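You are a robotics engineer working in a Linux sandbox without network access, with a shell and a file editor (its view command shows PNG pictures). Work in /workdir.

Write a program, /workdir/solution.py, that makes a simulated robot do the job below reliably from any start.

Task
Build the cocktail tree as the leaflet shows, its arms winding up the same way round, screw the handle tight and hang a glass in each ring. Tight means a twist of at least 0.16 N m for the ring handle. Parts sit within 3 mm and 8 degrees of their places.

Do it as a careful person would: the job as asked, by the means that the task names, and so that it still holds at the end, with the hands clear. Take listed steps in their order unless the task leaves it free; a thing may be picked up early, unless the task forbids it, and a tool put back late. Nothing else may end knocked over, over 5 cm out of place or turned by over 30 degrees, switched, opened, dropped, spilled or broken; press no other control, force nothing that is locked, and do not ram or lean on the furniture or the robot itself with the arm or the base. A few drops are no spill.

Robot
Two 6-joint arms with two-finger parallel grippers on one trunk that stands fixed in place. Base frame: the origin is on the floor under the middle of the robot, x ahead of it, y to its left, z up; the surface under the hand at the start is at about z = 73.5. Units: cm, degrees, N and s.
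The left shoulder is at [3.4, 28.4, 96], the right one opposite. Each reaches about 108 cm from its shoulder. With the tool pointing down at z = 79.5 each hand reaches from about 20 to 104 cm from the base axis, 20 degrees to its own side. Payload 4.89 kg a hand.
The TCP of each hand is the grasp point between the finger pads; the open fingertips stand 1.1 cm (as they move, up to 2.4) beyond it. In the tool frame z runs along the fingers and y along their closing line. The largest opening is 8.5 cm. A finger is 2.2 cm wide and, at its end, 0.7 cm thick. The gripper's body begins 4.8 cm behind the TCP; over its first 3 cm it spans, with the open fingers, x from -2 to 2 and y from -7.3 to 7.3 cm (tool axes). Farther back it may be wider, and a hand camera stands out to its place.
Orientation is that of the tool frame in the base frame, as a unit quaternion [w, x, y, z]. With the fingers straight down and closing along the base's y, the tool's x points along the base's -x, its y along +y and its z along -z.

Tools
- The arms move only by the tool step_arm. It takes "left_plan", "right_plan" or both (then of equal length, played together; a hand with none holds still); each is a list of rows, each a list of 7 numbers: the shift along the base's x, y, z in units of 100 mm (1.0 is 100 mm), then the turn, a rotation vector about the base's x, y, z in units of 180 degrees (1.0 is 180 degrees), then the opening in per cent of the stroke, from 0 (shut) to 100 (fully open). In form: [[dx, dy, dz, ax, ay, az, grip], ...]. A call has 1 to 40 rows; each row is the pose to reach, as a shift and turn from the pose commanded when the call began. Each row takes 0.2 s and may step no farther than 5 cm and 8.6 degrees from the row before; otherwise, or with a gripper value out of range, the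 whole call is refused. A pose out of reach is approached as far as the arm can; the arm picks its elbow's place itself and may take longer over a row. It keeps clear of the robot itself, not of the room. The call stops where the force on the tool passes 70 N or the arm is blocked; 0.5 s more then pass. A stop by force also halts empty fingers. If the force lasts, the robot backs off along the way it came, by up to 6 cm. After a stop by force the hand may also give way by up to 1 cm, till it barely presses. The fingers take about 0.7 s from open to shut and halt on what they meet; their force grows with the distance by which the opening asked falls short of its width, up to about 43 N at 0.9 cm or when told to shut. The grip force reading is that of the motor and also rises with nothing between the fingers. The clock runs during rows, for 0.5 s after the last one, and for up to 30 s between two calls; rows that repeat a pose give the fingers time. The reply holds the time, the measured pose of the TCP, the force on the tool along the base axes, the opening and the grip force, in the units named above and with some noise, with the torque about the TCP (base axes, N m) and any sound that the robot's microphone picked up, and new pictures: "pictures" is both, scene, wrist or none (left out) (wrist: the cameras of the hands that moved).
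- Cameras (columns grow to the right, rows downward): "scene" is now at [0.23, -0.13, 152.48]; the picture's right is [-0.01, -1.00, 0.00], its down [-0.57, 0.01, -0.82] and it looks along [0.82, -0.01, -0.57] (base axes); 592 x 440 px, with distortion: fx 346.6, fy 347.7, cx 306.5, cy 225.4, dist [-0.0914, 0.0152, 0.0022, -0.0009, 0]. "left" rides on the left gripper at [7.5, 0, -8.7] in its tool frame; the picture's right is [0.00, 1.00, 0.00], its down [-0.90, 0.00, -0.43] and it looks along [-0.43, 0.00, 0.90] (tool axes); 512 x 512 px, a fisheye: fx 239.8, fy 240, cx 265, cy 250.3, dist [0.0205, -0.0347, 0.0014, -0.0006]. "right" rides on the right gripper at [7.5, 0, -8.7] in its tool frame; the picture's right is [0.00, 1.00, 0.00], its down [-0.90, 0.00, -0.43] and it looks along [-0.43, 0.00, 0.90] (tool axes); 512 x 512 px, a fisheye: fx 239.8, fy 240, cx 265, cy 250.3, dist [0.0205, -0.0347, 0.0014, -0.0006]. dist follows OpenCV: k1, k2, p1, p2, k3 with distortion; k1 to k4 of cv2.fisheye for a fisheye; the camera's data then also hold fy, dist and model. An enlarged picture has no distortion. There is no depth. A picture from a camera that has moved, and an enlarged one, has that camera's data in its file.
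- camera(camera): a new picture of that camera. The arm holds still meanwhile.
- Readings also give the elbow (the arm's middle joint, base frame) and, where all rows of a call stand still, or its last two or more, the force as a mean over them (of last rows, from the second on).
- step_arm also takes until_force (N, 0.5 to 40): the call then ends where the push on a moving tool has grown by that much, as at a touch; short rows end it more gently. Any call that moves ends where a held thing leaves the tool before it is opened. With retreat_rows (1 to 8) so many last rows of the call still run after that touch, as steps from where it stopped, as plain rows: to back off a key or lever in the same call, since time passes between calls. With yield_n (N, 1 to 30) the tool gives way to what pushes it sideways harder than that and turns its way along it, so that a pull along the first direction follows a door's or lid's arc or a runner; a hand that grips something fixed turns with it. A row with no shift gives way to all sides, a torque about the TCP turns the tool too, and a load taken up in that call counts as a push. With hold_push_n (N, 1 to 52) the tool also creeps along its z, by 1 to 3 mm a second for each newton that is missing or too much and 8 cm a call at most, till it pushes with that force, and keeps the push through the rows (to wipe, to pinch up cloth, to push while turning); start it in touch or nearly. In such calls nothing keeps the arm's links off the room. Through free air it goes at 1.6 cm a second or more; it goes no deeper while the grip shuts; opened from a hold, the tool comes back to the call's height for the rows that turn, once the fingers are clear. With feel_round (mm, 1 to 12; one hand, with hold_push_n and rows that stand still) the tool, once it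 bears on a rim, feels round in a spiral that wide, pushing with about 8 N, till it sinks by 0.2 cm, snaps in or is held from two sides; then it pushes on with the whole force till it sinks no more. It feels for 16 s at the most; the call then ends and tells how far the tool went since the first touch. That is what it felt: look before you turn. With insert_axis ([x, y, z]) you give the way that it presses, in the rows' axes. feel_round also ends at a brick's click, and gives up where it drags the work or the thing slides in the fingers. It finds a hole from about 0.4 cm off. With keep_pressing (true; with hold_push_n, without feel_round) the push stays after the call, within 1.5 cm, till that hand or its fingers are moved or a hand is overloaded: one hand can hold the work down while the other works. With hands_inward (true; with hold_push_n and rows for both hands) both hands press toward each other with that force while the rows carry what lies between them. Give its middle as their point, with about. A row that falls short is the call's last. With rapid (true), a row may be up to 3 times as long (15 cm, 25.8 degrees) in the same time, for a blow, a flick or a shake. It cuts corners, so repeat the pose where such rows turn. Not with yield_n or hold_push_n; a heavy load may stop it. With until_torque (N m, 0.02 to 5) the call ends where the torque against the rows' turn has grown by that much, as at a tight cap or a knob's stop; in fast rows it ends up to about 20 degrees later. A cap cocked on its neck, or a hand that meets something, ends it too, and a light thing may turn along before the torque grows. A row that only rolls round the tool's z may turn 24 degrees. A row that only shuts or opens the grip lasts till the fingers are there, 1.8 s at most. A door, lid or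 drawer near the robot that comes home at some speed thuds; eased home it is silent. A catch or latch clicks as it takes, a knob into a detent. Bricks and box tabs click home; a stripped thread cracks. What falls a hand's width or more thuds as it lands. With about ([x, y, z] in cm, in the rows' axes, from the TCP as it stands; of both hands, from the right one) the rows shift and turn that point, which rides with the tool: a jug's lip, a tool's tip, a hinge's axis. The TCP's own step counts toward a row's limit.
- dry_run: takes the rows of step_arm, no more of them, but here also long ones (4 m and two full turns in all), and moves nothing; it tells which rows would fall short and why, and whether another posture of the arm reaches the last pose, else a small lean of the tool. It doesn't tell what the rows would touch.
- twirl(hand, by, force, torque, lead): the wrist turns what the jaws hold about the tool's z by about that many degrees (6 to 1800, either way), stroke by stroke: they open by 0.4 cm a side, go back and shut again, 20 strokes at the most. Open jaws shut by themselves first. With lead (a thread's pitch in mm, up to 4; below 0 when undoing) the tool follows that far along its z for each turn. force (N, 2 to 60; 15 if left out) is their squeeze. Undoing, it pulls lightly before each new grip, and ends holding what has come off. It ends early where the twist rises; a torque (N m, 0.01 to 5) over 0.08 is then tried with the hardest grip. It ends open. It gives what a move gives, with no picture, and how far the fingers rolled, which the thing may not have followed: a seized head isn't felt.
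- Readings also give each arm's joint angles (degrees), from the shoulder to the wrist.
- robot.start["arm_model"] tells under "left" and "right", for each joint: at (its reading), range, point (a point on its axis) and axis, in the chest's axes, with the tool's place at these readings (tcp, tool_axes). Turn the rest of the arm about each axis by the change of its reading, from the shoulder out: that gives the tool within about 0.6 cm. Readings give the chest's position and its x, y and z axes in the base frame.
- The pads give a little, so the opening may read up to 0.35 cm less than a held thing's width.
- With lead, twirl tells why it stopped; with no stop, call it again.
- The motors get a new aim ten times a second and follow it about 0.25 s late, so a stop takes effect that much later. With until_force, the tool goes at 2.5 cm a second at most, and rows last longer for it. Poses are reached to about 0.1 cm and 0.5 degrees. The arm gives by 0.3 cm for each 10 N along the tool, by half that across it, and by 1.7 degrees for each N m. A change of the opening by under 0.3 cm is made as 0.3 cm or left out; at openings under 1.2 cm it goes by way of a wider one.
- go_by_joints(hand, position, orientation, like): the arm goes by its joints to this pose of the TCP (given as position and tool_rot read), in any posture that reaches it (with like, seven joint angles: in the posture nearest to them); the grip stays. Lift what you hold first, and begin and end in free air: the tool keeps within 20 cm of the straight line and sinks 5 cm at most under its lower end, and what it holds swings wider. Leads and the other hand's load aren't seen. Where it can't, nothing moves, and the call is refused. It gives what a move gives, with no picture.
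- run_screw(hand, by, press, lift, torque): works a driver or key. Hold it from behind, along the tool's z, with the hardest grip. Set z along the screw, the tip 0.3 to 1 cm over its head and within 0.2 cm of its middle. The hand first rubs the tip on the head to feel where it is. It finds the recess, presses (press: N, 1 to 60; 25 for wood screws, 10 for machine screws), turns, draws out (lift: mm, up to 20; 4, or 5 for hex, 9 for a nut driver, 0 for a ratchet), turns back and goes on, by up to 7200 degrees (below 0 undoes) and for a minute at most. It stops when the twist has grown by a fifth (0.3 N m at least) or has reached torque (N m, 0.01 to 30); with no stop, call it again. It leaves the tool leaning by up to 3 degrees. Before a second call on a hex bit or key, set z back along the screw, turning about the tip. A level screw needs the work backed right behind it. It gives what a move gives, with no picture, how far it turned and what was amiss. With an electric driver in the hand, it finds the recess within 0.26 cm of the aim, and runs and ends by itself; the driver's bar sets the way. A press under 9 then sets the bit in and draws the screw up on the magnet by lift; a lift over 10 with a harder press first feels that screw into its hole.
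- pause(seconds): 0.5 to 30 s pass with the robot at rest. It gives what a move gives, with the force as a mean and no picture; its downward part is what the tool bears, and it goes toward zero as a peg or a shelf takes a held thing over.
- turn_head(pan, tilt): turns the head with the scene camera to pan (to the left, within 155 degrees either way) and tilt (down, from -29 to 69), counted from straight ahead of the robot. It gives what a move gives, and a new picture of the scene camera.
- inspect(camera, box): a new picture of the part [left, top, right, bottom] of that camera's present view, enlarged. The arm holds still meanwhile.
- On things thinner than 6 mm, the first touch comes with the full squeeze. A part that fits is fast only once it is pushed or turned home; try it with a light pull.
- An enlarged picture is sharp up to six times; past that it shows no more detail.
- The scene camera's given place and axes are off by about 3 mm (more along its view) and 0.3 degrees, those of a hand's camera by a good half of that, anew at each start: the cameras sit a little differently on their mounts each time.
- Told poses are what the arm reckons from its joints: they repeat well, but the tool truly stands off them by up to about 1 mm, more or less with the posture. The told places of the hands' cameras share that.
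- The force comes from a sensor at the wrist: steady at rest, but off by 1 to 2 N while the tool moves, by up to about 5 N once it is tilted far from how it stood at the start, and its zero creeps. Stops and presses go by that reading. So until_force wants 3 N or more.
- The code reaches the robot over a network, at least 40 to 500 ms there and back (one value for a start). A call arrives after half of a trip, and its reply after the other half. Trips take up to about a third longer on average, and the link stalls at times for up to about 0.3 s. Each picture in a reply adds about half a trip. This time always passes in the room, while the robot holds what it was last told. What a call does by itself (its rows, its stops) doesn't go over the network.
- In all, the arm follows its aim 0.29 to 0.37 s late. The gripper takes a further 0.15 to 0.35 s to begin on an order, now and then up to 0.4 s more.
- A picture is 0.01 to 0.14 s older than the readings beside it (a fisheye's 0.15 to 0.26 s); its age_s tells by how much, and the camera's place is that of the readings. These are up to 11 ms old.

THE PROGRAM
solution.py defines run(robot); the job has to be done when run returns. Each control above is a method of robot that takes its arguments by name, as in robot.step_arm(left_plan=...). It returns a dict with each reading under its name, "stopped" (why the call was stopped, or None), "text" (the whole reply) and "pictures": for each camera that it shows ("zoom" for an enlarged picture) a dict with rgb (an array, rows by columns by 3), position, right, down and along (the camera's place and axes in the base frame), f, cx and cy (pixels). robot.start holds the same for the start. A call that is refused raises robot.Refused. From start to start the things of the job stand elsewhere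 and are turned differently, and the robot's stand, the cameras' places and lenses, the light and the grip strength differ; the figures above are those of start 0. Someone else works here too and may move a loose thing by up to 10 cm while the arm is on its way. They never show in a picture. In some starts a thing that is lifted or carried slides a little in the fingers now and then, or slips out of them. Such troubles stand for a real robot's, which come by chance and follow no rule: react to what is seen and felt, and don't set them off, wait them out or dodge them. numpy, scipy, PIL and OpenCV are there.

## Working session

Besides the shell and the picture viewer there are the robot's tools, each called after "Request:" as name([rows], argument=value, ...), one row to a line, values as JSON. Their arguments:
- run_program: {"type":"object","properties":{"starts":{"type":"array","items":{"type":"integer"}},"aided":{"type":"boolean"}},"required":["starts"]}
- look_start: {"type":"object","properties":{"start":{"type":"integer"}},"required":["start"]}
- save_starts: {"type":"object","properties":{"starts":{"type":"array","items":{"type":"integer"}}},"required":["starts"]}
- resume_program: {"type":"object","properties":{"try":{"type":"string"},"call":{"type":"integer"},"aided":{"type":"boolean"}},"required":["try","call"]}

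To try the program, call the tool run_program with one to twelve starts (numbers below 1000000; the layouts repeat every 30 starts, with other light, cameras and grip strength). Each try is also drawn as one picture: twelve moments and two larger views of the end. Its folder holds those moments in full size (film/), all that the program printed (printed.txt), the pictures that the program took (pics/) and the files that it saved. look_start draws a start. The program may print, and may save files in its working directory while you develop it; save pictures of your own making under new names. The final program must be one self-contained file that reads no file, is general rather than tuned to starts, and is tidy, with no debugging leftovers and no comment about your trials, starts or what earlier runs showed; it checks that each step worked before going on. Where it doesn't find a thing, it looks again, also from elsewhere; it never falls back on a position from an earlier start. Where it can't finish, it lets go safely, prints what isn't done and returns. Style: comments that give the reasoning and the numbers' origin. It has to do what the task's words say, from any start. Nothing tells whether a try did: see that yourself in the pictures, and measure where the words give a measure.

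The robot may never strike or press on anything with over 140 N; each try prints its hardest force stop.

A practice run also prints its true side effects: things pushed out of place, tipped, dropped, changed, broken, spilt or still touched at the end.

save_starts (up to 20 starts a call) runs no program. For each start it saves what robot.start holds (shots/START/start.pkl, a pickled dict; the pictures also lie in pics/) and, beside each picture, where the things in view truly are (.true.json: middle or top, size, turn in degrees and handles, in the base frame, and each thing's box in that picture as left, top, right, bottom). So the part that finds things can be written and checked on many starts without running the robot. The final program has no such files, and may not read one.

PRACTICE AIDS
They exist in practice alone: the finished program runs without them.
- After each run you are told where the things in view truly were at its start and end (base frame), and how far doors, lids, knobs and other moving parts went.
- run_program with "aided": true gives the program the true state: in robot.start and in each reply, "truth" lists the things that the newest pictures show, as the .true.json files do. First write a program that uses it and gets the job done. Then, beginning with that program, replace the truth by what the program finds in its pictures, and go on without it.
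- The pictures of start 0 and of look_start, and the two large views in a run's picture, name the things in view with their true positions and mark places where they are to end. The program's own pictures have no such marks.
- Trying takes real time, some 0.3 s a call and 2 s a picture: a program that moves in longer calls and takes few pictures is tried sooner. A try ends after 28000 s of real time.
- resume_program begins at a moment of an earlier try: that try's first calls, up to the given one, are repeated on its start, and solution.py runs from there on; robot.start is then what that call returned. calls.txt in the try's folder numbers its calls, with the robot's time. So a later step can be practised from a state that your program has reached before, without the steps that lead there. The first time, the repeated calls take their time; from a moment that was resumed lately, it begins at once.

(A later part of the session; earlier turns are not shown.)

```bash
cd /workdir && cat src/2_vision.py
```

```text
# ---------------------------------------------------------------------------------------------
# Vision

DIRECTIONS = 12       # edge directions told apart when searching


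class Picture:
    """An enlarged (so undistorted) picture and its edges. `others` are known to be in view."""

    def __init__(self, shot, mount_error=np.zeros(3), others=()):
        self.rgb, self.others = shot['rgb'], list(others)
        self.eye = np.asarray(shot['position']) + mount_error
        self.axes = np.array([shot['right'], shot['down'], shot['along']])
        self.focal, self.centre = shot['f'], np.array([shot['cx'], shot['cy']])
        self.limit = np.array(self.rgb.shape[1::-1]) - 1
        self.smooth = cv2.GaussianBlur(self.rgb.astype(np.float32), (0, 0), 1.0)
        # Logarithms make edges independent of exposure and colour cast; the 40 calms dark grain.
        tone = np.log(self.smooth + 40)
        gx, gy = (cv2.Sobel(tone, cv2.CV_32F, *order) / 8 for order in ((1, 0), (0, 1)))
        self.tensor = (gx * gx - gy * gy).sum(2), 2 * (gx * gy).sum(2)
        # The calmest quarter of the picture shows the grain; an edge has to stand out from it.
        self.faint = max(0.010, 3.0 * np.percentile(np.hypot(*self.tensor), 25) ** 0.5)
        self.maps = {}

    def project(self, points):
        local = (points - self.eye) @ self.axes.T
        return local[..., :2] / np.maximum(local[..., 2:], 0.1) * self.focal + self.centre

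    def scale(self, point):
        """Pixels per cm at a point."""
        return self.focal / ((point - self.eye) @ self.axes[2])

    def shows(self, pixels, border=0):
        return ((pixels >= border) & (pixels <= self.limit - border)).all(-1)

    def normals(self, points, tangents):
        along = unit(self.project(points + 0.01 * tangents) - self.project(points))
        return np.stack([-along[:, 1], along[:, 0]], 1)

    def strength(self, angle, pixels=None):
        """Contrast across an edge whose normal has this angle, less the contrast along it."""
        a, b = self.tensor if pixels is None else (
            map_coordinates(t, [pixels[..., 1], pixels[..., 0]], order=1) for t in self.tensor)
        return np.sqrt(np.maximum(a * np.cos(2 * angle) + b * np.sin(2 * angle), 0))

    def edge_maps(self, slack):
        """For each direction, how sure (0 to 1) an edge is within `slack` pixels."""
        if slack not in self.maps:
            disc = cv2.getStructuringElement(cv2.MORPH_ELLIPSE, (2 * slack + 1,) * 2)
            maps = []
            for k in range(DIRECTIONS):
                strength = self.strength(np.pi * k / DIRECTIONS).astype(np.float32)
                sure = strength ** 2 / (strength ** 2 + (1.5 * self.faint) ** 2)
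                # Where edges crowd (print, wood grain), one more of them proves little.
                sure = np.maximum(sure - 0.6 * cv2.blur(sure, (8 * slack + 13,) * 2), 0)
                maps.append(cv2.GaussianBlur(cv2.dilate(sure, disc), (0, 0), 0.5 * slack))
            self.maps[slack] = np.array(maps)
        return self.maps[slack]

    def colour_mask(self, colour):
        """Pixels of a part's colour, judged against the grey mat."""
        if colour not in self.maps:
            tone = np.log(self.smooth + 5)
            cast = np.abs(tone - tone[..., 1:2]).max(2)
            grey = (cast < 0.25) & (self.smooth[..., 1] > 60) & (self.smooth[..., 1] < 215)
            mat = np.median(tone[grey], 0) if grey.any() else np.median(tone)
            red, green, blue = np.moveaxis(tone - mat, 2, 0)
            self.maps.update(dark=green < -0.35,
                             white=(green > 0.15) & (blue - green > -0.2),
                             brass=(blue - green < -0.3) & (red - green < 0.6 * (green - blue)))
        return self.maps[colour]

    def sample(self, image, points, *layer):
        """The image's mean over each row of points, of which 40 % may fall outside at no cost."""
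        pixels = self.project(points)
        column, row = np.moveaxis(np.clip(np.rint(pixels), 0, self.limit).astype(int), -1, 0)
        shown = self.shows(pixels)
        return (image[(*layer, row, column)] * shown).sum(1) / np.maximum(shown.sum(1), 0.6 * shown.shape[1])


def match(picture, thing, shifts, slack, count=120):
    """How well the thing's outline lies on edges (0 to 1) at each shift, within slack (cm)."""
    gap = np.clip(thing.kind.size / 12, 0.15, 0.6)
    points, tangents = thing.outline(picture.eye, gap, picture.others)
    if len(points) < 12:
        return np.zeros(len(shifts))
    some = np.linspace(0, len(points) - 1, min(count, len(points))).astype(int)
    points, normals = points[some], picture.normals(points[some], tangents[some])
    direction = np.rint(np.arctan2(normals[:, 1], normals[:, 0]) / np.pi * DIRECTIONS).astype(int)
    maps = picture.edge_maps(max(1, round(slack * picture.scale(thing.middle))))
    return np.concatenate([picture.sample(maps, points + batch[:, None], direction % DIRECTIONS)
                           for batch in np.array_split(shifts, 1 + len(shifts) // 4000)])


def grid(half_x, half_y, step):
    """Level shifts that fill a rectangle about the origin."""
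    x, y = (step * np.arange(-int(half / step), int(half / step) + 1) for half in (half_x, half_y))
    return np.stack(np.meshgrid(x, y, [0.0]), -1).reshape(-1, 3)


def search(picture, thing, reach, step, turns=(0,), rises=(0,)):
    """The best match for a thing within `reach` of where it is thought to be."""
    shifts = np.vstack([grid(reach, reach, step) + UP * rise for rise in rises])
    best = Thing(thing.kind, thing.place, thing.rot, -1.0)
    for turn in turns:
        turned = Thing(thing.kind, thing.place, spin(turn) @ thing.rot)
        scores = match(picture, turned, shifts, 0.5 * step)
        if scores.max() > best.score:
            best = Thing(thing.kind, thing.place + shifts[scores.argmax()], turned.rot, scores.max())
    return best


def edge_offsets(picture, points, normals, reach):
    """Pixels from each point to the best edge along its normal, and whether there is one."""
    steps = np.arange(-np.ceil(reach) - 1, np.ceil(reach) + 1.1, 0.5)
    probes = picture.project(points)[:, None] + steps[:, None] * normals[:, None]
    strength = picture.strength(np.arctan2(normals[:, 1:], normals[:, :1]), probes)
    before, here, after = strength[:, :-2], strength[:, 1:-1], strength[:, 2:]
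    # Any clear ridge counts nearly as much as the strongest, so the nearest tends to win.
    merit = ((here >= before) & (here > after) & (here > picture.faint)) * (
        here / (here + 3 * picture.faint) * np.exp(-0.5 * (steps[1:-1] / reach) ** 2))
    index = np.arange(len(points)), merit.argmax(1)
    bend = np.minimum(before[index] - 2 * here[index] + after[index], -1e-9)
    between = np.clip(0.5 * (before[index] - after[index]) / bend, -0.5, 0.5)
    return steps[1:-1][index[1]] + 0.5 * between, merit[index] > 0


def refine(pictures, thing, slack, rise=0.0, tilt=0.0):
    """Pull the outline onto the edges, starting within `slack` of them.

    rise (cm) and tilt (degrees) tell how far the thing may differ in height and from its present
    axis. The result's score is the share of the outline that lies on an edge.
    """
    start, kind = thing, thing.kind
    # Expected spread of shift and turn; the edges' own is taken as 0.1 cm, as their errors go together.
    spread = np.maximum([1, 1, rise, *np.radians([tilt, tilt, 10 if kind.period else 0])], 1e-5)
    for reach in slack * np.array([1, 1, 0.7, 0.5, 0.35, 0.25, 0.15, 0.15]):
        rows, offsets, weights, close = [], [], [], []
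        for picture in pictures:
            scale = picture.scale(thing.middle)
            points, tangents = thing.outline(picture.eye, max(0.06, 6 / scale), picture.others)
            shown = picture.shows(picture.project(points), 4)
            points, normals = points[shown], picture.normals(points[shown], tangents[shown])
            pixels = max(reach * scale, 2.5)
            offset, found = edge_offsets(picture, points, normals, pixels)
            moved = picture.project(points[:, None] + 0.01 * np.eye(3)) - picture.project(points)[:, None]
            slope = (moved * normals[:, None]).sum(2) / (0.01 * scale)
            rows.append(np.hstack([slope, np.cross(points - thing.middle, slope)]))
            offsets.append(offset / scale)
            weights.append(found / (1 + (2 * offset / pixels) ** 2) ** 2)
            close.append(found & (np.abs(offset) < max(1.5, 0.02 * scale)))
        rows, offsets, weights, close = map(np.concatenate, (rows, offsets, weights, close))
        if len(rows) < 20:
            return Thing(kind, start.place, start.rot, 0.0)
        gone = np.r_[thing.middle - start.middle, Rotation.from_matrix(thing.rot @ start.rot.T).as_rotvec()]
        weighted = rows.T * weights / 0.1 ** 2
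        step = np.linalg.solve(weighted @ rows + np.diag(spread ** -2), weighted @ offsets - gone / spread ** 2)
        rot = Rotation.from_rotvec(step[3:]).as_matrix() @ thing.rot
        thing = Thing(kind, thing.middle + step[:3] - rot @ kind.middle, rot, close.mean())
    return thing


def locate(picture, thing, reach, turn=0.0, rise=0.0, tilt=0.0):
    """Search a close picture for the thing, within reach and rise (cm) and turn (degrees)."""
    step = max(0.05, reach / 12)
    turn_step = np.degrees(1.5 * step / thing.kind.size) if thing.kind.period else 0.0
    turns = np.linspace(-turn, turn, 1 + 2 * int(np.ceil(turn / turn_step))) if turn_step else (0,)
    found = search(picture, thing, reach, step, turns, 0.3 * np.arange(-int(rise / 0.3), int(rise / 0.3) + 1))
    if step > 0.1:
        found = search(picture, found, step, step / 3, {-0.4 * turn_step, 0, 0.4 * turn_step})
    return refine([picture], found, 0.12, rise, tilt)


def crowded(thing, others):
    """Whether the thing would stand where another one is."""
    return any(level_distance(thing.place, other.place) < 0.8 * (thing.kind.radius + other.kind.radius)
               for other in others)


def candidates(picture, kind, places, most):
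    """The likeliest things of a kind that stand at some of these places."""
    places = places[picture.shows(picture.project(places + kind.middle[2] * UP))]
    radius, top = kind.solids[0].profile[-1]
    face = 0.8 * radius * heading(np.arange(0, 360, 30.0)) + UP * top

    def coloured(places):
        return picture.sample(picture.colour_mask(kind.colour), face + places[:, None])

    if kind.colour:
        # Colour rules out nearly all places before the outline is tried.
        places = places[coloured(places) > 0.55]
    if not len(places):
        return []
    # A part that is not round is first sought by its round hub alone.
    probe = Thing(Kind('hub', kind.solids[:1]) if kind.period else kind, places.mean(0))
    scores, found = match(picture, probe, places - probe.place, 0.12, 60), []
    while len(found) < most and len(places) and scores.max() > 0.25:
        thing = Thing(kind, places[scores.argmax()])
        rest = level_distance(places, thing.place) > 1.6 * kind.radius
        places, scores = places[rest], scores[rest]
        centre = thing.place[None] + kind.middle[2] * UP
        if crowded(thing, picture.others) or any(o.hides(centre, picture.eye)[0] for o in picture.others):
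            continue
        thing = search(picture, thing, 0.5, 0.25, np.arange(0, kind.period or 1, 8.0))
        thing = search(picture, thing, 0.3, 0.15, np.arange(-6, 7, 2) if kind.period else (0,))
        thing = refine([picture], thing, 0.2)
        thing.score = match(picture, thing, np.zeros((1, 3)), 0.08, 200)[0]
        if kind.colour:
            thing.score *= min(1.0, coloured(thing.place[None])[0] / 0.7)
        found.append(thing)
    return found


def take_stock(pictures, wanted, places):
    """The best matches for the wanted kinds and counts; what is found hides what lies behind it."""
    found = []
    for kind in (BASE, SLEEVE, ARM, HANDLE, COLLAR, SPACER, GLASS):
        best = []
        offered = [thing for picture in pictures if wanted[kind]
                   for thing in candidates(picture, kind, places, wanted[kind] + 2)]
        for thing in sorted(offered, key=lambda thing: -thing.score):
            if len(best) < wanted[kind] and thing.score > 0.44 and not crowded(thing, best):
                best.append(thing)
        for picture in pictures:
            picture.others += best
        found += best
    return found
```

```bash
cd /workdir && cat src/3_motion.py
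```

```text
# ---------------------------------------------------------------------------------------------
# Motion. A pose is [x, y, z, yaw, lean]. The fingers always close along a level line, square to
# the yaw. At lean 0 they point down; a positive lean swings their tips towards the yaw and puts
# the hand's camera underneath, a negative one swings them away and puts the camera on top.

RISE = np.array([0.0, 0.0, 1.0, 0.0, 0.0])
POSE_WEIGHTS = np.array([1, 1, 1, 0.3, 0.3])    # a degree swings the wrist by about 0.3 cm

# The arms' measures, as robot.start['arm_model'] gives them.
SHOULDER = np.array([6.0, 42.0, 0.0])     # where the first two joints' axes meet, from the chest
UPPER_ARM, FOREARM, WRIST_OFFSET, WRIST_LINK, TOOL_LENGTH = 42.5, 39.2, 13.4, 10.0, 24.2
ROLL_LIMIT = 171.0    # the last joint stops at 175
LINK_RADIUS = 5.0     # generous for the forearm and the wrist's housings
STROKE = 8.5
PAD_HALF_WIDTH = 1.1

FAST, STEADY, SLOW = 4.5, 2.5, 0.8        # cm a row
CLUTTER_HEIGHT = 25.0                     # the leaflet, the tallest thing beside the mat, is 23


def attitude(pose):
    """Rotation matrices of poses; their columns are the tool's axes."""
    yaw, lean = pose[..., 3], np.radians(pose[..., 4:])
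    along, across = heading(yaw) * np.sin(lean) - UP * np.cos(lean), heading(yaw + 90)
    return np.stack([np.cross(across, along), across, along], -1)


def finger_reach(width):
    """How far the fingertips stand beyond the TCP: they swing on links 5.7 long."""
    return np.sqrt(5.7 ** 2 - (width / 2 - 0.55) ** 2) - 3.27


def hand_boxes(width):
    """Low and high corners of boxes, in the tool's frame, that cover the hand's +y half."""
    half, tip = width / 2, finger_reach(width)
    boxes = np.array([[-1.1, half, tip - 3.8, 1.1, half + 0.9, tip],                  # pad
                      [-1.4, half, tip - 5.8, 1.4, half + 3.3, tip - 3.7],            # finger's root
                      [-2.0, half, -4.8, 2.0, half + 1.6, max(tip - 4.0, -4.8)],      # its inner link
                      [-2.0, 0.0, -9.8, 2.0, min(half + 4.6, 7.3), -4.8],             # knuckles
                      [-3.8, 0.0, -15.0, 3.8, 3.8, -8.0],                             # body
                      [-5.5, 0.0, -11.7, 10.0, 1.7, -8.0]])                           # camera's bracket
    return boxes[:, :3], boxes[:, 3:]


def grip_poses(thing, yaws, lean):
    """Poses that take an upright thing from these yaws.

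    A leaning pad dips with one corner; that corner goes beside the thing's axis, so the pads
    bear on it along an upright line even where it is only 1 cm high.
    """
    yaws, kind, slant = np.asarray(yaws, float), thing.kind, np.radians(lean)
    tip, corner = finger_reach(kind.width), PAD_HALF_WIDTH * np.clip(lean / 35, -1, 1)
    ahead = tip * np.sin(slant) - corner * np.cos(slant)
    dip = tip * np.cos(slant) + PAD_HALF_WIDTH * abs(np.sin(slant))
    places = thing.place + UP * (kind.height - kind.bite + dip) - ahead * heading(yaws)
    return np.concatenate([places, yaws[..., None], np.full_like(yaws, lean)[..., None]], -1)


def fill_in(corners, pace):
    """Poses along straight legs, at most `pace` cm and 7 degrees apart (a row allows 8.6)."""
    legs = []
    for a, b in itertools.pairwise(corners):
        count = max(np.linalg.norm((b - a)[:3]) / pace, np.linalg.norm((b - a)[3:]) / 7, 1)
        legs.append(np.linspace(a, b, 1 + int(np.ceil(count)))[1:])
    return legs


class Room:
    """What a hand keeps clear of: known things, the table, and unknown clutter round the kit."""

    def __init__(self, things, mat, free_area):
        self.points = np.vstack([thing.skin for thing in things] + [np.zeros(3)])
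        self.nearest, self.mat, (self.low, self.high) = cKDTree(self.points), mat, free_area

    def over_clutter(self, points):
        x, y, z = np.moveaxis(points, -1, 0)
        inside = np.minimum.reduce([self.high[0] - x, self.high[1] - y, y - self.low[1]])
        return np.maximum.reduce([inside, self.low[0] - x, z - self.mat - CLUTTER_HEIGHT])

    def clearance(self, points):
        return np.minimum.reduce([self.nearest.query(points, distance_upper_bound=10)[0],
                                  points[..., 2] - self.mat, self.over_clutter(points)])


def enlarge(robot, name, lens, local, radius):
    """Enlarged picture of a ball about a point, which is given in the camera's frame."""
    size = np.array(lens['rgb'].shape[1::-1])
    off_axis = np.hypot(*local[:2]) + 1e-9
    angle = np.arctan2(off_axis, local[2])
    if lens.get('model') == 'fisheye':
        spread, stretch = angle, 1.0
    else:
        spread, stretch = np.tan(angle), 1 / np.cos(angle)
    spread *= 1 + lens['dist'][0] * spread ** 2 + lens['dist'][1] * spread ** 4
    # Past six times an enlargement shows no more detail.
    share = np.clip(2 * lens['f'] * stretch * radius / np.linalg.norm(local) / size[0], 1 / 6, 0.9)
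    half = share * size / 2
    middle = np.clip([lens['cx'], lens['cy']] + lens['f'] * spread * local[:2] / off_axis, half, size - half)
    box = [int(v) for v in (*(middle - half), *(middle + half))]
    return robot.inspect(camera=name, box=box)['pictures']['zoom']


class Hand:
    """One arm with its gripper and camera. `load` is what it holds, in the tool's frame."""

    def __init__(self, robot, side):
        self.robot, self.side, self.reply = robot, side, robot.start
        self.outward = 1 if side == 'left' else -1
        self.shoulder = robot.start['chest position'] + SHOULDER * [1, self.outward, 1]
        # In front of the shoulder and to the side: out of the head camera's view of the table.
        self.rest = np.r_[self.shoulder + [42, 14 * self.outward, 8], 0, 0]
        self.load, self.source, self.opening = None, None, STROKE
        self.take_measured_pose()
        self.lens = robot.start['pictures'][side]
        self.camera_place = (self.lens['position'] - self.place) @ self.rot
        self.camera_axes = np.array([self.lens[axis] for axis in ('right', 'down', 'along')]) @ self.rot
        self.mount_error = np.zeros(3)

    def reading(self, name):
        return np.asarray(self.reply[f'{self.side}_{name}'])

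    @property
    def place(self):
        return self.reading('position')

    @property
    def rot(self):
        return Rotation.from_quat(np.roll(self.reading('tool_rot'), -1)).as_matrix()

    @property
    def held(self):
        """The load, where it is in the room."""
        return self.load.carried(self.place, self.rot)

    @property
    def width(self):
        return self.load.kind.width if self.load else self.opening

    @property
    def grips(self):
        """Whether the fingers are held apart by the load; they may read 0.35 under its width."""
        return -0.45 < self.reading('width') - self.load.kind.width < 0.25

    def take_measured_pose(self):
        rot = self.rot
        self.aim = self.place, rot
        yaw = bearing(rot[:, 1]) - 90
        lean = np.degrees(np.arctan2(rot[:, 2] @ heading(yaw), -rot[2, 2]))
        self.pose = self.unwound(np.r_[self.place, yaw, lean])

    def posture(self, poses):
        """For poses: the arm's spare reach, the last joint's roll, the bearing of the arm's plane,
        and points along its forearm and wrist."""
        _, across, along = np.moveaxis(attitude(poses), -1, 0)
        wrist = poses[..., :3] - TOOL_LENGTH * along
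        x, y, _ = np.moveaxis(wrist - self.shoulder, -1, 0)
        aside = np.arcsin(np.minimum(WRIST_OFFSET / np.hypot(x, y), 1))
        plane = np.degrees(np.arctan2(y, x) + self.outward * aside)
        forward, normal = heading(plane), heading(plane + 90)
        link = unit(np.cross(along, normal))
        roll = np.degrees(np.arctan2(-(across * link).sum(-1), (across * np.cross(link, along)).sum(-1)))
        joint = wrist - WRIST_LINK * link
        end = joint + self.outward * WRIST_OFFSET * normal
        span = np.linalg.norm(end - self.shoulder, axis=-1)
        bend = np.arccos(np.clip((UPPER_ARM ** 2 + span ** 2 - FOREARM ** 2) / (2 * UPPER_ARM * span), -1, 1))
        slope = (np.arcsin((end - self.shoulder)[..., 2] / span) + bend)[..., None]
        elbow = self.shoulder + UPPER_ARM * (forward * np.cos(slope) + UP * np.sin(slope))
        links = [(end, elbow, np.linspace(0, 0.6, 7)), (end, joint, np.linspace(-0.15, 1, 5)),
                 (joint, wrist, np.linspace(-0.3, 1, 5)), (wrist, poses[..., :3], np.linspace(-0.12, 0.3, 4))]
        points = np.stack([a + (b - a) * share for a, b, shares in links for share in shares], -2)
        return UPPER_ARM + FOREARM - span, roll, plane, points

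    def unwound(self, pose):
        """The pose with its yaw counted as the last joint counts it, which cannot turn past its stop."""
        _, roll, plane, _ = self.posture(pose)
        return np.r_[pose[:3], plane + roll + wrap(pose[3] - plane - roll), pose[4]]

    def clearance(self, poses, room, width, load=None):
        """Least gap to the room at each pose, up to 4 cm; negative where the arm cannot get there."""
        spare, roll, _, links = self.posture(poses)
        gaps = np.full(len(poses), -9.0)
        good = (spare > 0.3) & (np.abs(roll) < ROLL_LIMIT)
        if not good.any():
            return gaps
        places, rots = poses[good, :3], attitude(poses[good])
        low, high = hand_boxes(width)

        def in_room(points):
            return places[:, None] + points @ rots.transpose(0, 2, 1)

        corners = np.array([[(x, y, z) for x in (a[0], b[0]) for y in (-b[1], b[1]) for z in (a[2], b[2])]
                            for a, b in zip(low, high)])
        gap = np.minimum.reduce([room.clearance(links[good]).min(1) - LINK_RADIUS,
                                 room.over_clutter(in_room(np.vstack(corners))).min(1),
                                 in_room(np.vstack(corners[3:]))[..., 2].min(1) - room.mat])
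        if load is not None:
            gap = np.minimum(gap, room.clearance(in_room(load.skin[::2])).min(1))
        # The boxes lie within 12 cm of a point 7 cm behind the TCP.
        pairs = cKDTree(places - 7 * rots[..., 2]).sparse_distance_matrix(room.nearest, 16, output_type='ndarray')
        local = np.einsum('ni,nij->nj', room.points[pairs['j']] - places[pairs['i']], rots[pairs['i']])
        local[:, 1] = np.abs(local[:, 1])
        outside = np.maximum(np.maximum(low - local[:, None], local[:, None] - high), 0)
        np.minimum.at(gap, pairs['i'], np.linalg.norm(outside, axis=2).min(1))
        gaps[good] = np.minimum(gap, 4.0)
        return gaps

    def route(self, goal, room):
        """Corners of a clear way: ways grow from both ends until two meet, then corners are cut."""
        ends = np.array([self.unwound(self.pose), self.unwound(goal)])
        snug = np.maximum(self.clearance(ends, room, self.width, self.load), 0)

        def advance(a, b):
            """The farthest pose on the straight leg from a to b to which all is clear, and if that is b."""
            leg = np.vstack([a, *fill_in([a, b], 2.0)])
            # The way may be as tight as its ends where it leaves them, but widens to 2.5 cm. It
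            # also climbs, to pass over whatever someone may have moved since the last look.
            away = np.linalg.norm(leg[1:, None, :3] - ends[:, :3], axis=2)
            wanted = np.clip((snug - 0.3 + 0.12 * away).min(1), 0.0, 2.5)
            floor = np.minimum((ends[:, 2] + 0.6 * (away - 9)).min(1), room.mat + 20)
            # A jump of the roll means that the wrist would flip on the way.
            clear = ((self.clearance(leg[1:], room, self.width, self.load) >= wanted) & (leg[1:, 2] > floor)
                     & (np.abs(np.diff(self.posture(leg)[1])) < 30))
            return leg[np.append(~clear, True).argmax()], clear.all()

        def grow(ways, target):
            tips = np.array([way[-1] for way in ways])
            way = ways[np.linalg.norm((tips - target) * POSE_WEIGHTS, axis=1).argmin()]
            tip, arrived = advance(way[-1], target)
            ways.append(way + [tip])
            return arrived

        def straighten(way):
            poses, corners = np.vstack([way[0], *fill_in(way, 5.0)]), [0]
            while corners[-1] < len(poses) - 1:
                here = corners[-1]
                corners.append(next((k for k in range(len(poses) - 1, here, -1) if advance(poses[here], poses[k])[1]),
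                                    here + 1))
            return list(poses[corners])

        dice, trees = np.random.default_rng(0), ([[ends[0]]], [[ends[1]]])
        for count in range(1500):
            between = ends[0] + (ends[1] - ends[0]) * np.clip(dice.uniform(-0.5, 1.5), 0, 1)
            aside = dice.uniform([-45, -35, -5, -60, -25], [10, 35, 35, 60, 25]) * dice.random() ** 0.5
            target = between + aside
            target[4] = np.clip(target[4], -55, 50)    # flatter than this, the wrist's joints may line up
            grow(trees[count % 2], target)
            if grow(trees[1 - count % 2], trees[count % 2][-1][-1]):
                return straighten(straighten(trees[1][-1] + trees[0][-1][::-1])[::-1])[1:]
        raise Setback(f'the {self.side} hand finds no clear way')

    def play(self, poses, **options):
        """Run through close-set poses. Returns why the robot stopped early, if it did."""
        while len(poses):
            place, rot = self.aim
            turns = Rotation.from_matrix(attitude(poses[:40]) @ rot.T).as_rotvec() / np.pi
            # A rotation vector is unambiguous only below half a turn.
            count = np.append(np.linalg.norm(turns, axis=1) > 0.9, True).argmax()
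            rows = np.c_[(poses[:count, :3] - place) / 10, turns[:count], np.full(count, 100 * self.opening / STROKE)]
            self.reply = self.robot.step_arm(**{f'{self.side}_plan': rows.tolist()}, **options)
            if self.reply['stopped']:
                self.take_measured_pose()
                return self.reply['stopped']
            # Rows count from the commanded pose, which is never told. Reckon it from the rows, and
            # blend in the measured pose: fully where they differ by more than the arm's 0.1 cm.
            self.pose, poses = poses[count - 1], poses[count:]
            place, rot = self.pose[:3], attitude(self.pose)
            shift, turn = self.place - place, Rotation.from_matrix(self.rot @ rot.T).as_rotvec()
            trust = 1.0 if np.linalg.norm(shift) > 0.12 or np.linalg.norm(turn) > 0.012 else 0.3
            self.aim = place + trust * shift, Rotation.from_rotvec(trust * turn).as_matrix() @ rot
        return None

    def move(self, *corners, pace=STEADY, **options):
        """Go straight from corner to corner, halting at each, as the arm follows 0.35 s late."""
        legs = fill_in([self.pose, *map(self.unwound, corners)], pace)
        halts = [np.vstack([leg, leg[-1], leg[-1]]) for leg in legs[:-1]]
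        return self.play(np.vstack(halts + legs[-1:]), **options)

    def go(self, *corners, pace=STEADY):
        """A move that nothing should stop."""
        stopped = corners and self.move(*corners, pace=pace)
        if stopped:
            raise Setback(f'the {self.side} hand was stopped: {stopped}')

    def travel(self, goal, room):
        """Go round whatever is in the way, and halt long enough for a sharp picture."""
        self.go(*self.route(goal, room), goal, pace=FAST if self.load is None else STEADY)

    def roll(self, angle, step, **options):
        """Turn the upright tool on the spot, by at most 40 rows of `step` degrees."""
        rows = np.zeros((int(np.ceil(abs(angle) / step)), 7))
        rows[:, 5], rows[:, 6] = np.linspace(0, angle / 180, len(rows) + 1)[1:], 100 * self.opening / STROKE
        self.reply = self.robot.step_arm(**{f'{self.side}_plan': rows.tolist()}, **options)
        self.take_measured_pose()
        return self.reply['stopped']

    def set_opening(self, width):
        self.opening = float(np.clip(width, 0, STROKE))
        self.play(np.array([self.pose, self.pose]))

    def pose_for(self, goal, yaw=None):
        """The pose that stands the load upright at the goal's place, and at its yaw if none is given."""
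        axis = self.load.rot[:, 2]
        pose = np.array([0, 0, 0, 0, np.degrees(np.arctan2(-axis[0], -axis[2]))])
        pose[3] = goal.yaw - bearing(attitude(pose) @ self.load.rot[:, 0]) if yaw is None else yaw
        pose[:3] = goal.place - attitude(pose) @ self.load.place
        return pose

    def hides(self, points, eye):
        """Which points the hand's own camera cannot see for the fingers."""
        low, high = (corners[:-1] for corners in hand_boxes(self.reading('width') + 0.2))
        start, ends = (eye - self.place) @ self.rot, (points - self.place) @ self.rot
        ends[:, 1] = np.abs(ends[:, 1])
        # Where, from the eye (0) to the point (1), a sight line crosses each pair of a box's faces.
        crossings = (np.array([low, high])[:, None] - start) / (ends - start + 1e-9)[:, None]
        return (crossings.min(0).max(2) < np.minimum(crossings.max(0).min(2), 1)).any(1)

    def look(self, point, radius, others=()):
        local = self.camera_axes @ ((point - self.place) @ self.rot - self.camera_place)
        shot = enlarge(self.robot, self.side, self.lens, local, radius)
        return Picture(shot, self.rot @ self.mount_error, others)

    def measure(self, thing, reach, turn=6.0, rise=0.0, tilt=0.0, others=()):
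        """The thing as a close-up shows it, and that picture."""
        detail = Thing(thing.kind.detail, thing.place, thing.rot)
        picture = self.look(detail.middle, detail.kind.size + reach, [self, *others])
        seen = locate(picture, detail, reach, turn, rise, tilt)
        return Thing(thing.kind, seen.place, seen.rot, seen.score), picture
```

```bash
cd /workdir && sed -n 1,300p src/4_job.py
```

```text
# ---------------------------------------------------------------------------------------------
# The job

TABLE = 73.5          # as told; the mat's top is then measured
WORKSPACE = np.array([[54.0, -62.0], [104.0, 62.0]])    # the part of the table that the hands reach
STACK_TOP = BASE_HEIGHT + sum(kind.height for kind in STACK)

# At this lean the camera looks straight down between the fingers, and the whole hand stays at
# least 0.5 cm behind the post, so it can lead a part all the way down.
STACK_LEAN = -52.0
# Steeper leans need less room round the part, but allow only so much of the post to stand over it.
STACK_LEANS = (STACK_LEAN, STUD_TOP), (-42.0, 10.0), (-34.0, 10.0), (-20.0, 5.0)
TABLE_LEANS = 0.0, -20.0, -34.0, STACK_LEAN
# With the camera underneath, it sees a glass's foot past the bowl.
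GLASS_LEANS = 0.0, 15.0, 30.0, 45.0
YAWS = np.arange(0.0, 360, 6)

JAW_GAP = 2.2         # the jaws open this much wider than the thing they go round
RING_CLEARED = 6.8    # open so wide, the fingers turn freely round the handle's ring of 4.9
HOVER = 2.5           # the fingertips wait this far over a thing while the camera checks on it
TOUCH = 4.0           # N; the reading is off by up to 2 while the tool moves
# The tightest fits forgive 0.15 cm, about the cameras' error. After two misses, aim that far aside.
NUDGES = 0.15 * np.array([[0, 0, 0], [0, 0, 0], [1, 0, 0], [-1, 0, 0], [0, 1, 0], [0, -1, 0]])
# N m. The job asks for 0.16; at about 0.35 the base itself would turn on the mat.
SEATING_TWIST, FINAL_TWIST = 0.2, 0.3
ATTEMPTS = 6          # at each step

Carry = namedtuple('Carry', 'merit gap hand thing lean take_yaw give_yaw')


def stack_places():
    """The parts on the post from the bottom up, in the base's frame, the first arm along its x."""
    parts, height = [], BASE_HEIGHT
    for kind in STACK:
        arms_below = sum(part.kind is ARM for part in parts)
        parts.append(Thing(kind, UP * height, spin(72 * arms_below)))
        height += kind.height
    return parts


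def beside_post(poses):
    """From poses over the post, those in which the camera sees past the load down onto the post."""
    # At a lean of -38 the camera is plumb over the load; the post has to be on the camera's side.
    shift = 2.9 * heading(poses[..., 3]) * np.sign(poses[..., 4:] + 38)
    return poses + np.concatenate([shift, 0 * shift[..., :2]], -1)


def tiles(area, z, spacing):
    """The middles of equal tiles, at most `spacing` (x, y) large, that cover an area."""
    counts = np.ceil((area[1] - area[0]) / spacing).astype(int)
    x, y = (np.linspace(low, high, 2 * count + 1)[1::2] for low, high, count in zip(*area, counts))
    return np.stack(np.meshgrid(x, y, [z]), -1).reshape(-1, 3)


class Job:
    def __init__(self, robot):
        self.robot = robot
        self.hands = Hand(robot, 'left'), Hand(robot, 'right')
        self.screwing_hand = None
        self.mat, self.head_error, self.head_lens = TABLE + 0.5, np.zeros(3), None
        self.area = None                   # the part of the table that is known to be free of clutter
        self.base, self.built = None, []   # built parts are given in the base's frame
        self.loose, self.doubted = [], []  # doubted: seen from the head, but not from close by

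    # -- What is where ------------------------------------------------------------------------

    @property
    def tree(self):
        return [self.base] + [self.on_tree(part) for part in self.built] if self.base else []

    def on_tree(self, part):
        return part.carried(self.base.place, self.base.rot)

    def room(self, *without, tree=True):
        things = [thing for thing in self.loose if thing not in without]
        return Room(things + (self.tree if tree else []), self.mat, self.area)

    def head_look(self, point, radius, others=()):
        lens = self.head_lens
        local = np.array([lens['right'], lens['down'], lens['along']]) @ (point - lens['position'])
        return Picture(enlarge(self.robot, 'scene', lens, local, radius), self.head_error, others)

    def hand_looks(self, area):
        """Pictures of an area from high over its left and its right half."""
        middle, pictures = np.r_[area.mean(0), self.mat], []
        for hand in self.hands:
            # At this lean the fingers are out of the camera's view of the table.
            hand.travel(np.r_[middle + [-10, 22 * hand.outward, 38], 0, 15], self.room())
            pictures += [hand.look(tile, 19, self.tree + self.loose) for tile in tiles(area, self.mat + 3, 26)
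                         if (tile - middle)[1] * hand.outward > -15]
            self.rest(hand)
        return pictures

    def survey(self):
        """Find the base, if it is not yet known, and all that is not yet on the tree."""
        def missing():
            return (Counter(KIT + [BASE]) - Counter(thing.kind for thing in self.tree + self.loose))

        def add(things):
            for thing in things:
                if missing()[thing.kind] and not crowded(thing, self.loose):
                    if thing.kind is BASE:
                        self.base = thing
                    else:
                        self.loose.append(thing)
            # Things stand free, so the room between them and 4 cm round them holds nothing else.
            points = [thing.skin[:, :2] + margin for thing in self.loose + self.tree for margin in (-4, 4)]
            points = np.vstack(points + [] if self.area is None else points + [self.area])
            self.area = np.array([points.min(0), points.max(0)])

        # Nothing is moved by more than 10 cm, of which the area's margin already covers 4.
        area = WORKSPACE if self.area is None else np.clip(self.area + [[-6], [6]], *WORKSPACE)
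        places = np.r_[area.mean(0), self.mat] + grid(*(area[1] - area[0]) / 2, 0.25)
        # A picture is 48 cm wide; they overlap by an arm's length, so each thing is whole in one.
        pictures = [self.head_look(tile, 24, self.tree) for tile in tiles(area, self.mat + 3, [50, 35])]
        last_seen, self.loose = self.loose, []
        found = [thing for thing in take_stock(pictures, missing(), places) if not crowded(thing, self.doubted)]
        if not found + last_seen:
            raise Setback('nothing of the kit is to be seen')
        # What the head no longer sees may just be hidden by the tree.
        add(found + last_seen)
        if missing():
            add(take_stock(self.hand_looks(area), missing(), places))
        if missing():
            print('not seen:', ', '.join(kind.name for kind in missing().elements()))

    def get_bearings(self):
        for hand in self.hands:
            hand.go(hand.pose + RISE * max(0, self.mat + 32 - hand.pose[2]), hand.rest, pace=FAST)
        # From the head, the middle of the hands' reach on the table lies 42 degrees down.
        self.head_lens = self.robot.turn_head(pan=0, tilt=42)['pictures']['scene']
        self.survey()
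        if not self.base:
            raise Setback('the base is not to be seen')

    def calibrate(self, hand):
        """Measure one flat part from all round: the differences tell how the camera is mounted."""
        flat = [thing for thing in self.loose if thing.kind in (ARM, SPACER, COLLAR)]
        room = self.room()

        def views(thing):
            plane = bearing(thing.place - hand.shoulder)
            poses = np.array([[0, 0, 0, plane + yaw, lean] for yaw, lean in
                              ((0, 10), (0, 35), (90, 0), (-90, 0), (140, STACK_LEAN), (-140, STACK_LEAN))], float)
            # From 18 cm, about as far as the camera is from things at work.
            poses[:, :3] = thing.middle - attitude(poses) @ (hand.camera_place + 18 * hand.camera_axes[2])
            return poses[hand.clearance(poses, room, hand.opening) > 2]

        thing = max(flat, key=lambda thing: len(views(thing)) - 0.05 * level_distance(thing.place, hand.shoulder))
        rows, places, seen = [], [], thing
        for pose in sorted(map(hand.unwound, views(thing)), key=lambda pose: abs(pose[3] - 1)):
            hand.travel(pose, room)
            seen, picture = hand.measure(seen, 1.0 if rows else 2.5, rise=0.6 if rows else 1.0)
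            if seen.score < 0.5:
                raise Setback(f'the {thing.kind.name} is not where it was')
            # Distance comes from apparent size alone, so it counts less than direction.
            sight = unit(seen.middle - picture.eye)
            weight = np.eye(3) - 0.6 * np.outer(sight, sight)
            rows.append(weight @ np.c_[np.eye(3), -hand.rot])
            places.append(weight @ seen.middle)
        solution = np.linalg.lstsq(np.vstack(rows), np.concatenate(places))[0]
        misfit = np.abs(np.vstack(rows) @ solution - np.concatenate(places)).max()
        if len(rows) < 3 or misfit > 0.25:
            raise Setback(f'the {hand.side} camera\'s views disagree')
        hand.mount_error = hand.mount_error + solution[3:]
        # The same part tells the mat's height and by how much the head camera is off.
        shift = solution[:3] - thing.middle
        self.mat, self.head_error = self.mat + shift[2], self.head_error + shift
        self.base, *self.loose = (other.shifted(shift) for other in (self.base, *self.loose))
        self.rest(hand)

    def find_tree(self, reach):
        """Fit the whole tree to a head picture, when it may have been shifted or turned."""
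        parts = [part for part in self.built if part.kind in STACK]
        solids = BASE.solids + [Fitted(solid, part) for part in parts for solid in part.kind.solids]
        kind = Kind('tree', solids, period=360 * any(part.kind is ARM for part in parts))
        tree = Thing(kind, self.base.place, self.base.rot)
        picture = self.head_look(tree.middle, kind.size + reach, self.loose)
        tree = search(picture, tree, reach, 0.5, np.arange(-36, 37, 4) if kind.period else (0,))
        tree = refine([picture], tree, 0.4)
        if tree.score < 0.3:
            raise Setback('the tree is not to be seen')
        # Within the head camera's error, the last close look is the better measure.
        moved, turned = level_distance(tree.place, self.base.place) > 0.6, abs(wrap(tree.yaw - self.base.yaw)) > 2
        self.base = Thing(BASE, (tree if moved else self.base).place, (tree if turned else self.base).rot)

    def find_post(self, hand, reach=0.7, turn=8.0):
        """Measure the post's end with a hand's camera, and so the base's place and turn."""
        end, top = POST_END, self.built[-1] if self.built else None
        if top and top.place[2] + top.kind.height > POST_TOP:
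            # The top part covers the post's taper, and shows its place just as well.
            end = Kind('post', [STUD, Fitted(top.kind.solids[0], top)], period=72 * (top.kind is ARM))
        seen, _ = hand.measure(Thing(end, self.base.place, self.base.rot), reach, turn,
                               others=[hand.held] if hand.load else [])
        if seen.score < 0.35:
            raise Setback('the post is not where it was')
        self.base = Thing(BASE, seen.place, seen.rot)

    def check_load(self, hand):
        """Measure where the load sits in the fingers now."""
        expected = hand.held
        seen, picture = hand.measure(expected, 0.7, rise=0.3, tilt=3)
        if seen.score < 0.3:
            raise Setback(f'the {seen.kind.name} is not where it should be in the fingers')
        # It was upright when taken, and a tilt under 1.5 degrees is within the picture's error.
        if seen.rot[:, 2] @ expected.rot[:, 2] > np.cos(np.radians(1.5)):
            rot = spin(seen.yaw - expected.yaw) @ expected.rot
            steady = refine([picture], Thing(seen.kind.detail, seen.middle - rot @ seen.kind.middle, rot), 0.1, rise=0.3)
            seen = Thing(seen.kind, steady.place, steady.rot)
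        if seen.kind is GLASS:
            # The foot is what has to pass the ring, and it hangs 10 cm from the fingers.
            seen.place = refine([picture], Thing(FOOT, seen.place, seen.rot), 0.1).place
        hand.load = seen.seen_from(hand.place, hand.rot)

    # -- Taking and giving --------------------------------------------------------------------

    def rest(self, hand):
        hand.travel(hand.rest, self.room())

    def plan(self, things, goal, lift, leans, hands=None, on_post=False):
        """A roomy way to take one of the things and lower it by `lift` onto the goal, if there is one.

        The leans are trusted to keep a hand clear of the tree while it works on the post.
        """
        kind, choices = goal.kind, []

        def gaps(hand, thing, lean, room, lift, aside=False):
            poses = grip_poses(thing, thing.yaw + YAWS, lean) + np.linspace(0, lift, 2 + int(lift / 4))[:, None, None] * RISE
            if aside:
                poses = np.vstack([poses, beside_post(poses[-1:])])
            gap = hand.clearance(poses.reshape(-1, 5), room, kind.width + JAW_GAP).reshape(len(poses), -1).min(0)
            # Leave room to correct the yaw and the place by a little.
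            spare, roll, _, _ = hand.posture(poses)
            return np.minimum.reduce([gap, 2 * spare.min(0) - 1, (ROLL_LIMIT - 4 - np.abs(roll).max(0)) / 3]), roll[0]

        for thing in things:
            room, goal_room = self.room(thing, tree=kind is not BASE), self.room(thing, tree=not on_post)
            carries = []
            for hand, lean in itertools.product(hands or self.hands, leans):
                take, take_roll = gaps(hand, thing, lean, room, kind.bite + HOVER)
                give, give_roll = gaps(hand, goal, lean, goal_room, lift, on_post)
                if kind is HANDLE:
                    take[YAWS % 180 != 0] = -9    # with its ring between the fingers
                if kind is BASE:
                    take[YAWS % 36 != 18] = -9    # with one pad on a side of the post
                both = np.minimum(np.minimum(take[:, None], give), 3.0)
                if kind in (ARM, BASE):
                    both[YAWS[:, None] != YAWS] = -9    # these must arrive at the goal's yaw
                # Of equally roomy ways, the plainest: little lean, little turning, the nearer hand.
                merit = (both - 0.002 * np.abs(take_roll[:, None] - give_roll) - 0.01 * abs(lean)
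                         - 0.01 * level_distance(thing.place, hand.shoulder) - 9 * (both < 0.5))
                i, j = np.unravel_index(merit.argmax(), merit.shape)
                carries.append(Carry(merit[i, j], both[i, j], hand, thing, lean, thing.yaw + YAWS[i], goal.yaw + YAWS[j]))
            choices.append(max(carries, key=lambda carry: carry.merit))
        # Given room enough, the farthest thing goes first: the growing tree will be in its way.
        return max((carry for carry in choices if carry.gap >= 0.5), default=None,
                   key=lambda carry: min(carry.gap, 1.4) + 0.005 * level_distance(carry.thing.place, 0))

    def take(self, carry):
        """Take a loose thing and lift it clear."""
        hand, thing, kind = carry.hand, carry.thing, carry.thing.kind
        hover = (kind.bite + HOVER) * RISE
        hand.opening = kind.width + JAW_GAP
        hand.travel(grip_poses(thing, carry.take_yaw, carry.lean) + hover, self.room())
        seen, _ = hand.measure(thing, 1.2)
        if seen.score < 0.45:
            self.loose.remove(thing)
            self.doubted.append(thing)
            raise Setback(f'the {kind.name} is not where it was')
        pose = grip_poses(seen, carry.take_yaw + wrap(seen.yaw - thing.yaw), carry.lean)
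        self.grip(hand, seen, pose)
        self.loose.remove(thing)
        hand.go(pose + hover)

    def grip(self, hand, thing, pose):
        kind = thing.kind
        hand.go(pose + (kind.bite + 0.5) * RISE)
        if hand.move(pose, pace=SLOW, until_force=TOUCH):
            # A touch at the very end is the mat; any higher, a finger has met something.
            short = hand.place[2] - pose[2]
            hand.go(hand.pose + RISE * (0.25 if short < 0.25 else kind.bite + HOVER))
            if short >= 0.25:
                raise Setback(f'a finger met something beside the {kind.name}')
        # Glass gets about 30 N rather than the full 43.
        hand.set_opening(kind.width - 0.9 if kind is GLASS else 0)
        hand.load, hand.source = thing.seen_from(hand.place, hand.rot), (thing, pose[3])
        hand.load.place[1] = 0    # the jaws centre it
        if not hand.grips:
            self.release(hand)
            raise Setback(f'the fingers missed the {kind.name}')

    def release(self, hand):
        """Open and draw back along the fingers, till their tips are clear."""
        kind, hand.load = hand.load.kind, None
        hand.set_opening(kind.width + JAW_GAP)
        hand.go(hand.pose + 0.5 * RISE + np.r_[-(kind.bite + 4) * hand.rot[:, 2], 0, 0])

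    def lower(self, hand, goal, yaw=None, force=TOUCH):
        """Lower the load until it rests on something; returns how far over the goal that is."""
        height = np.inf
```

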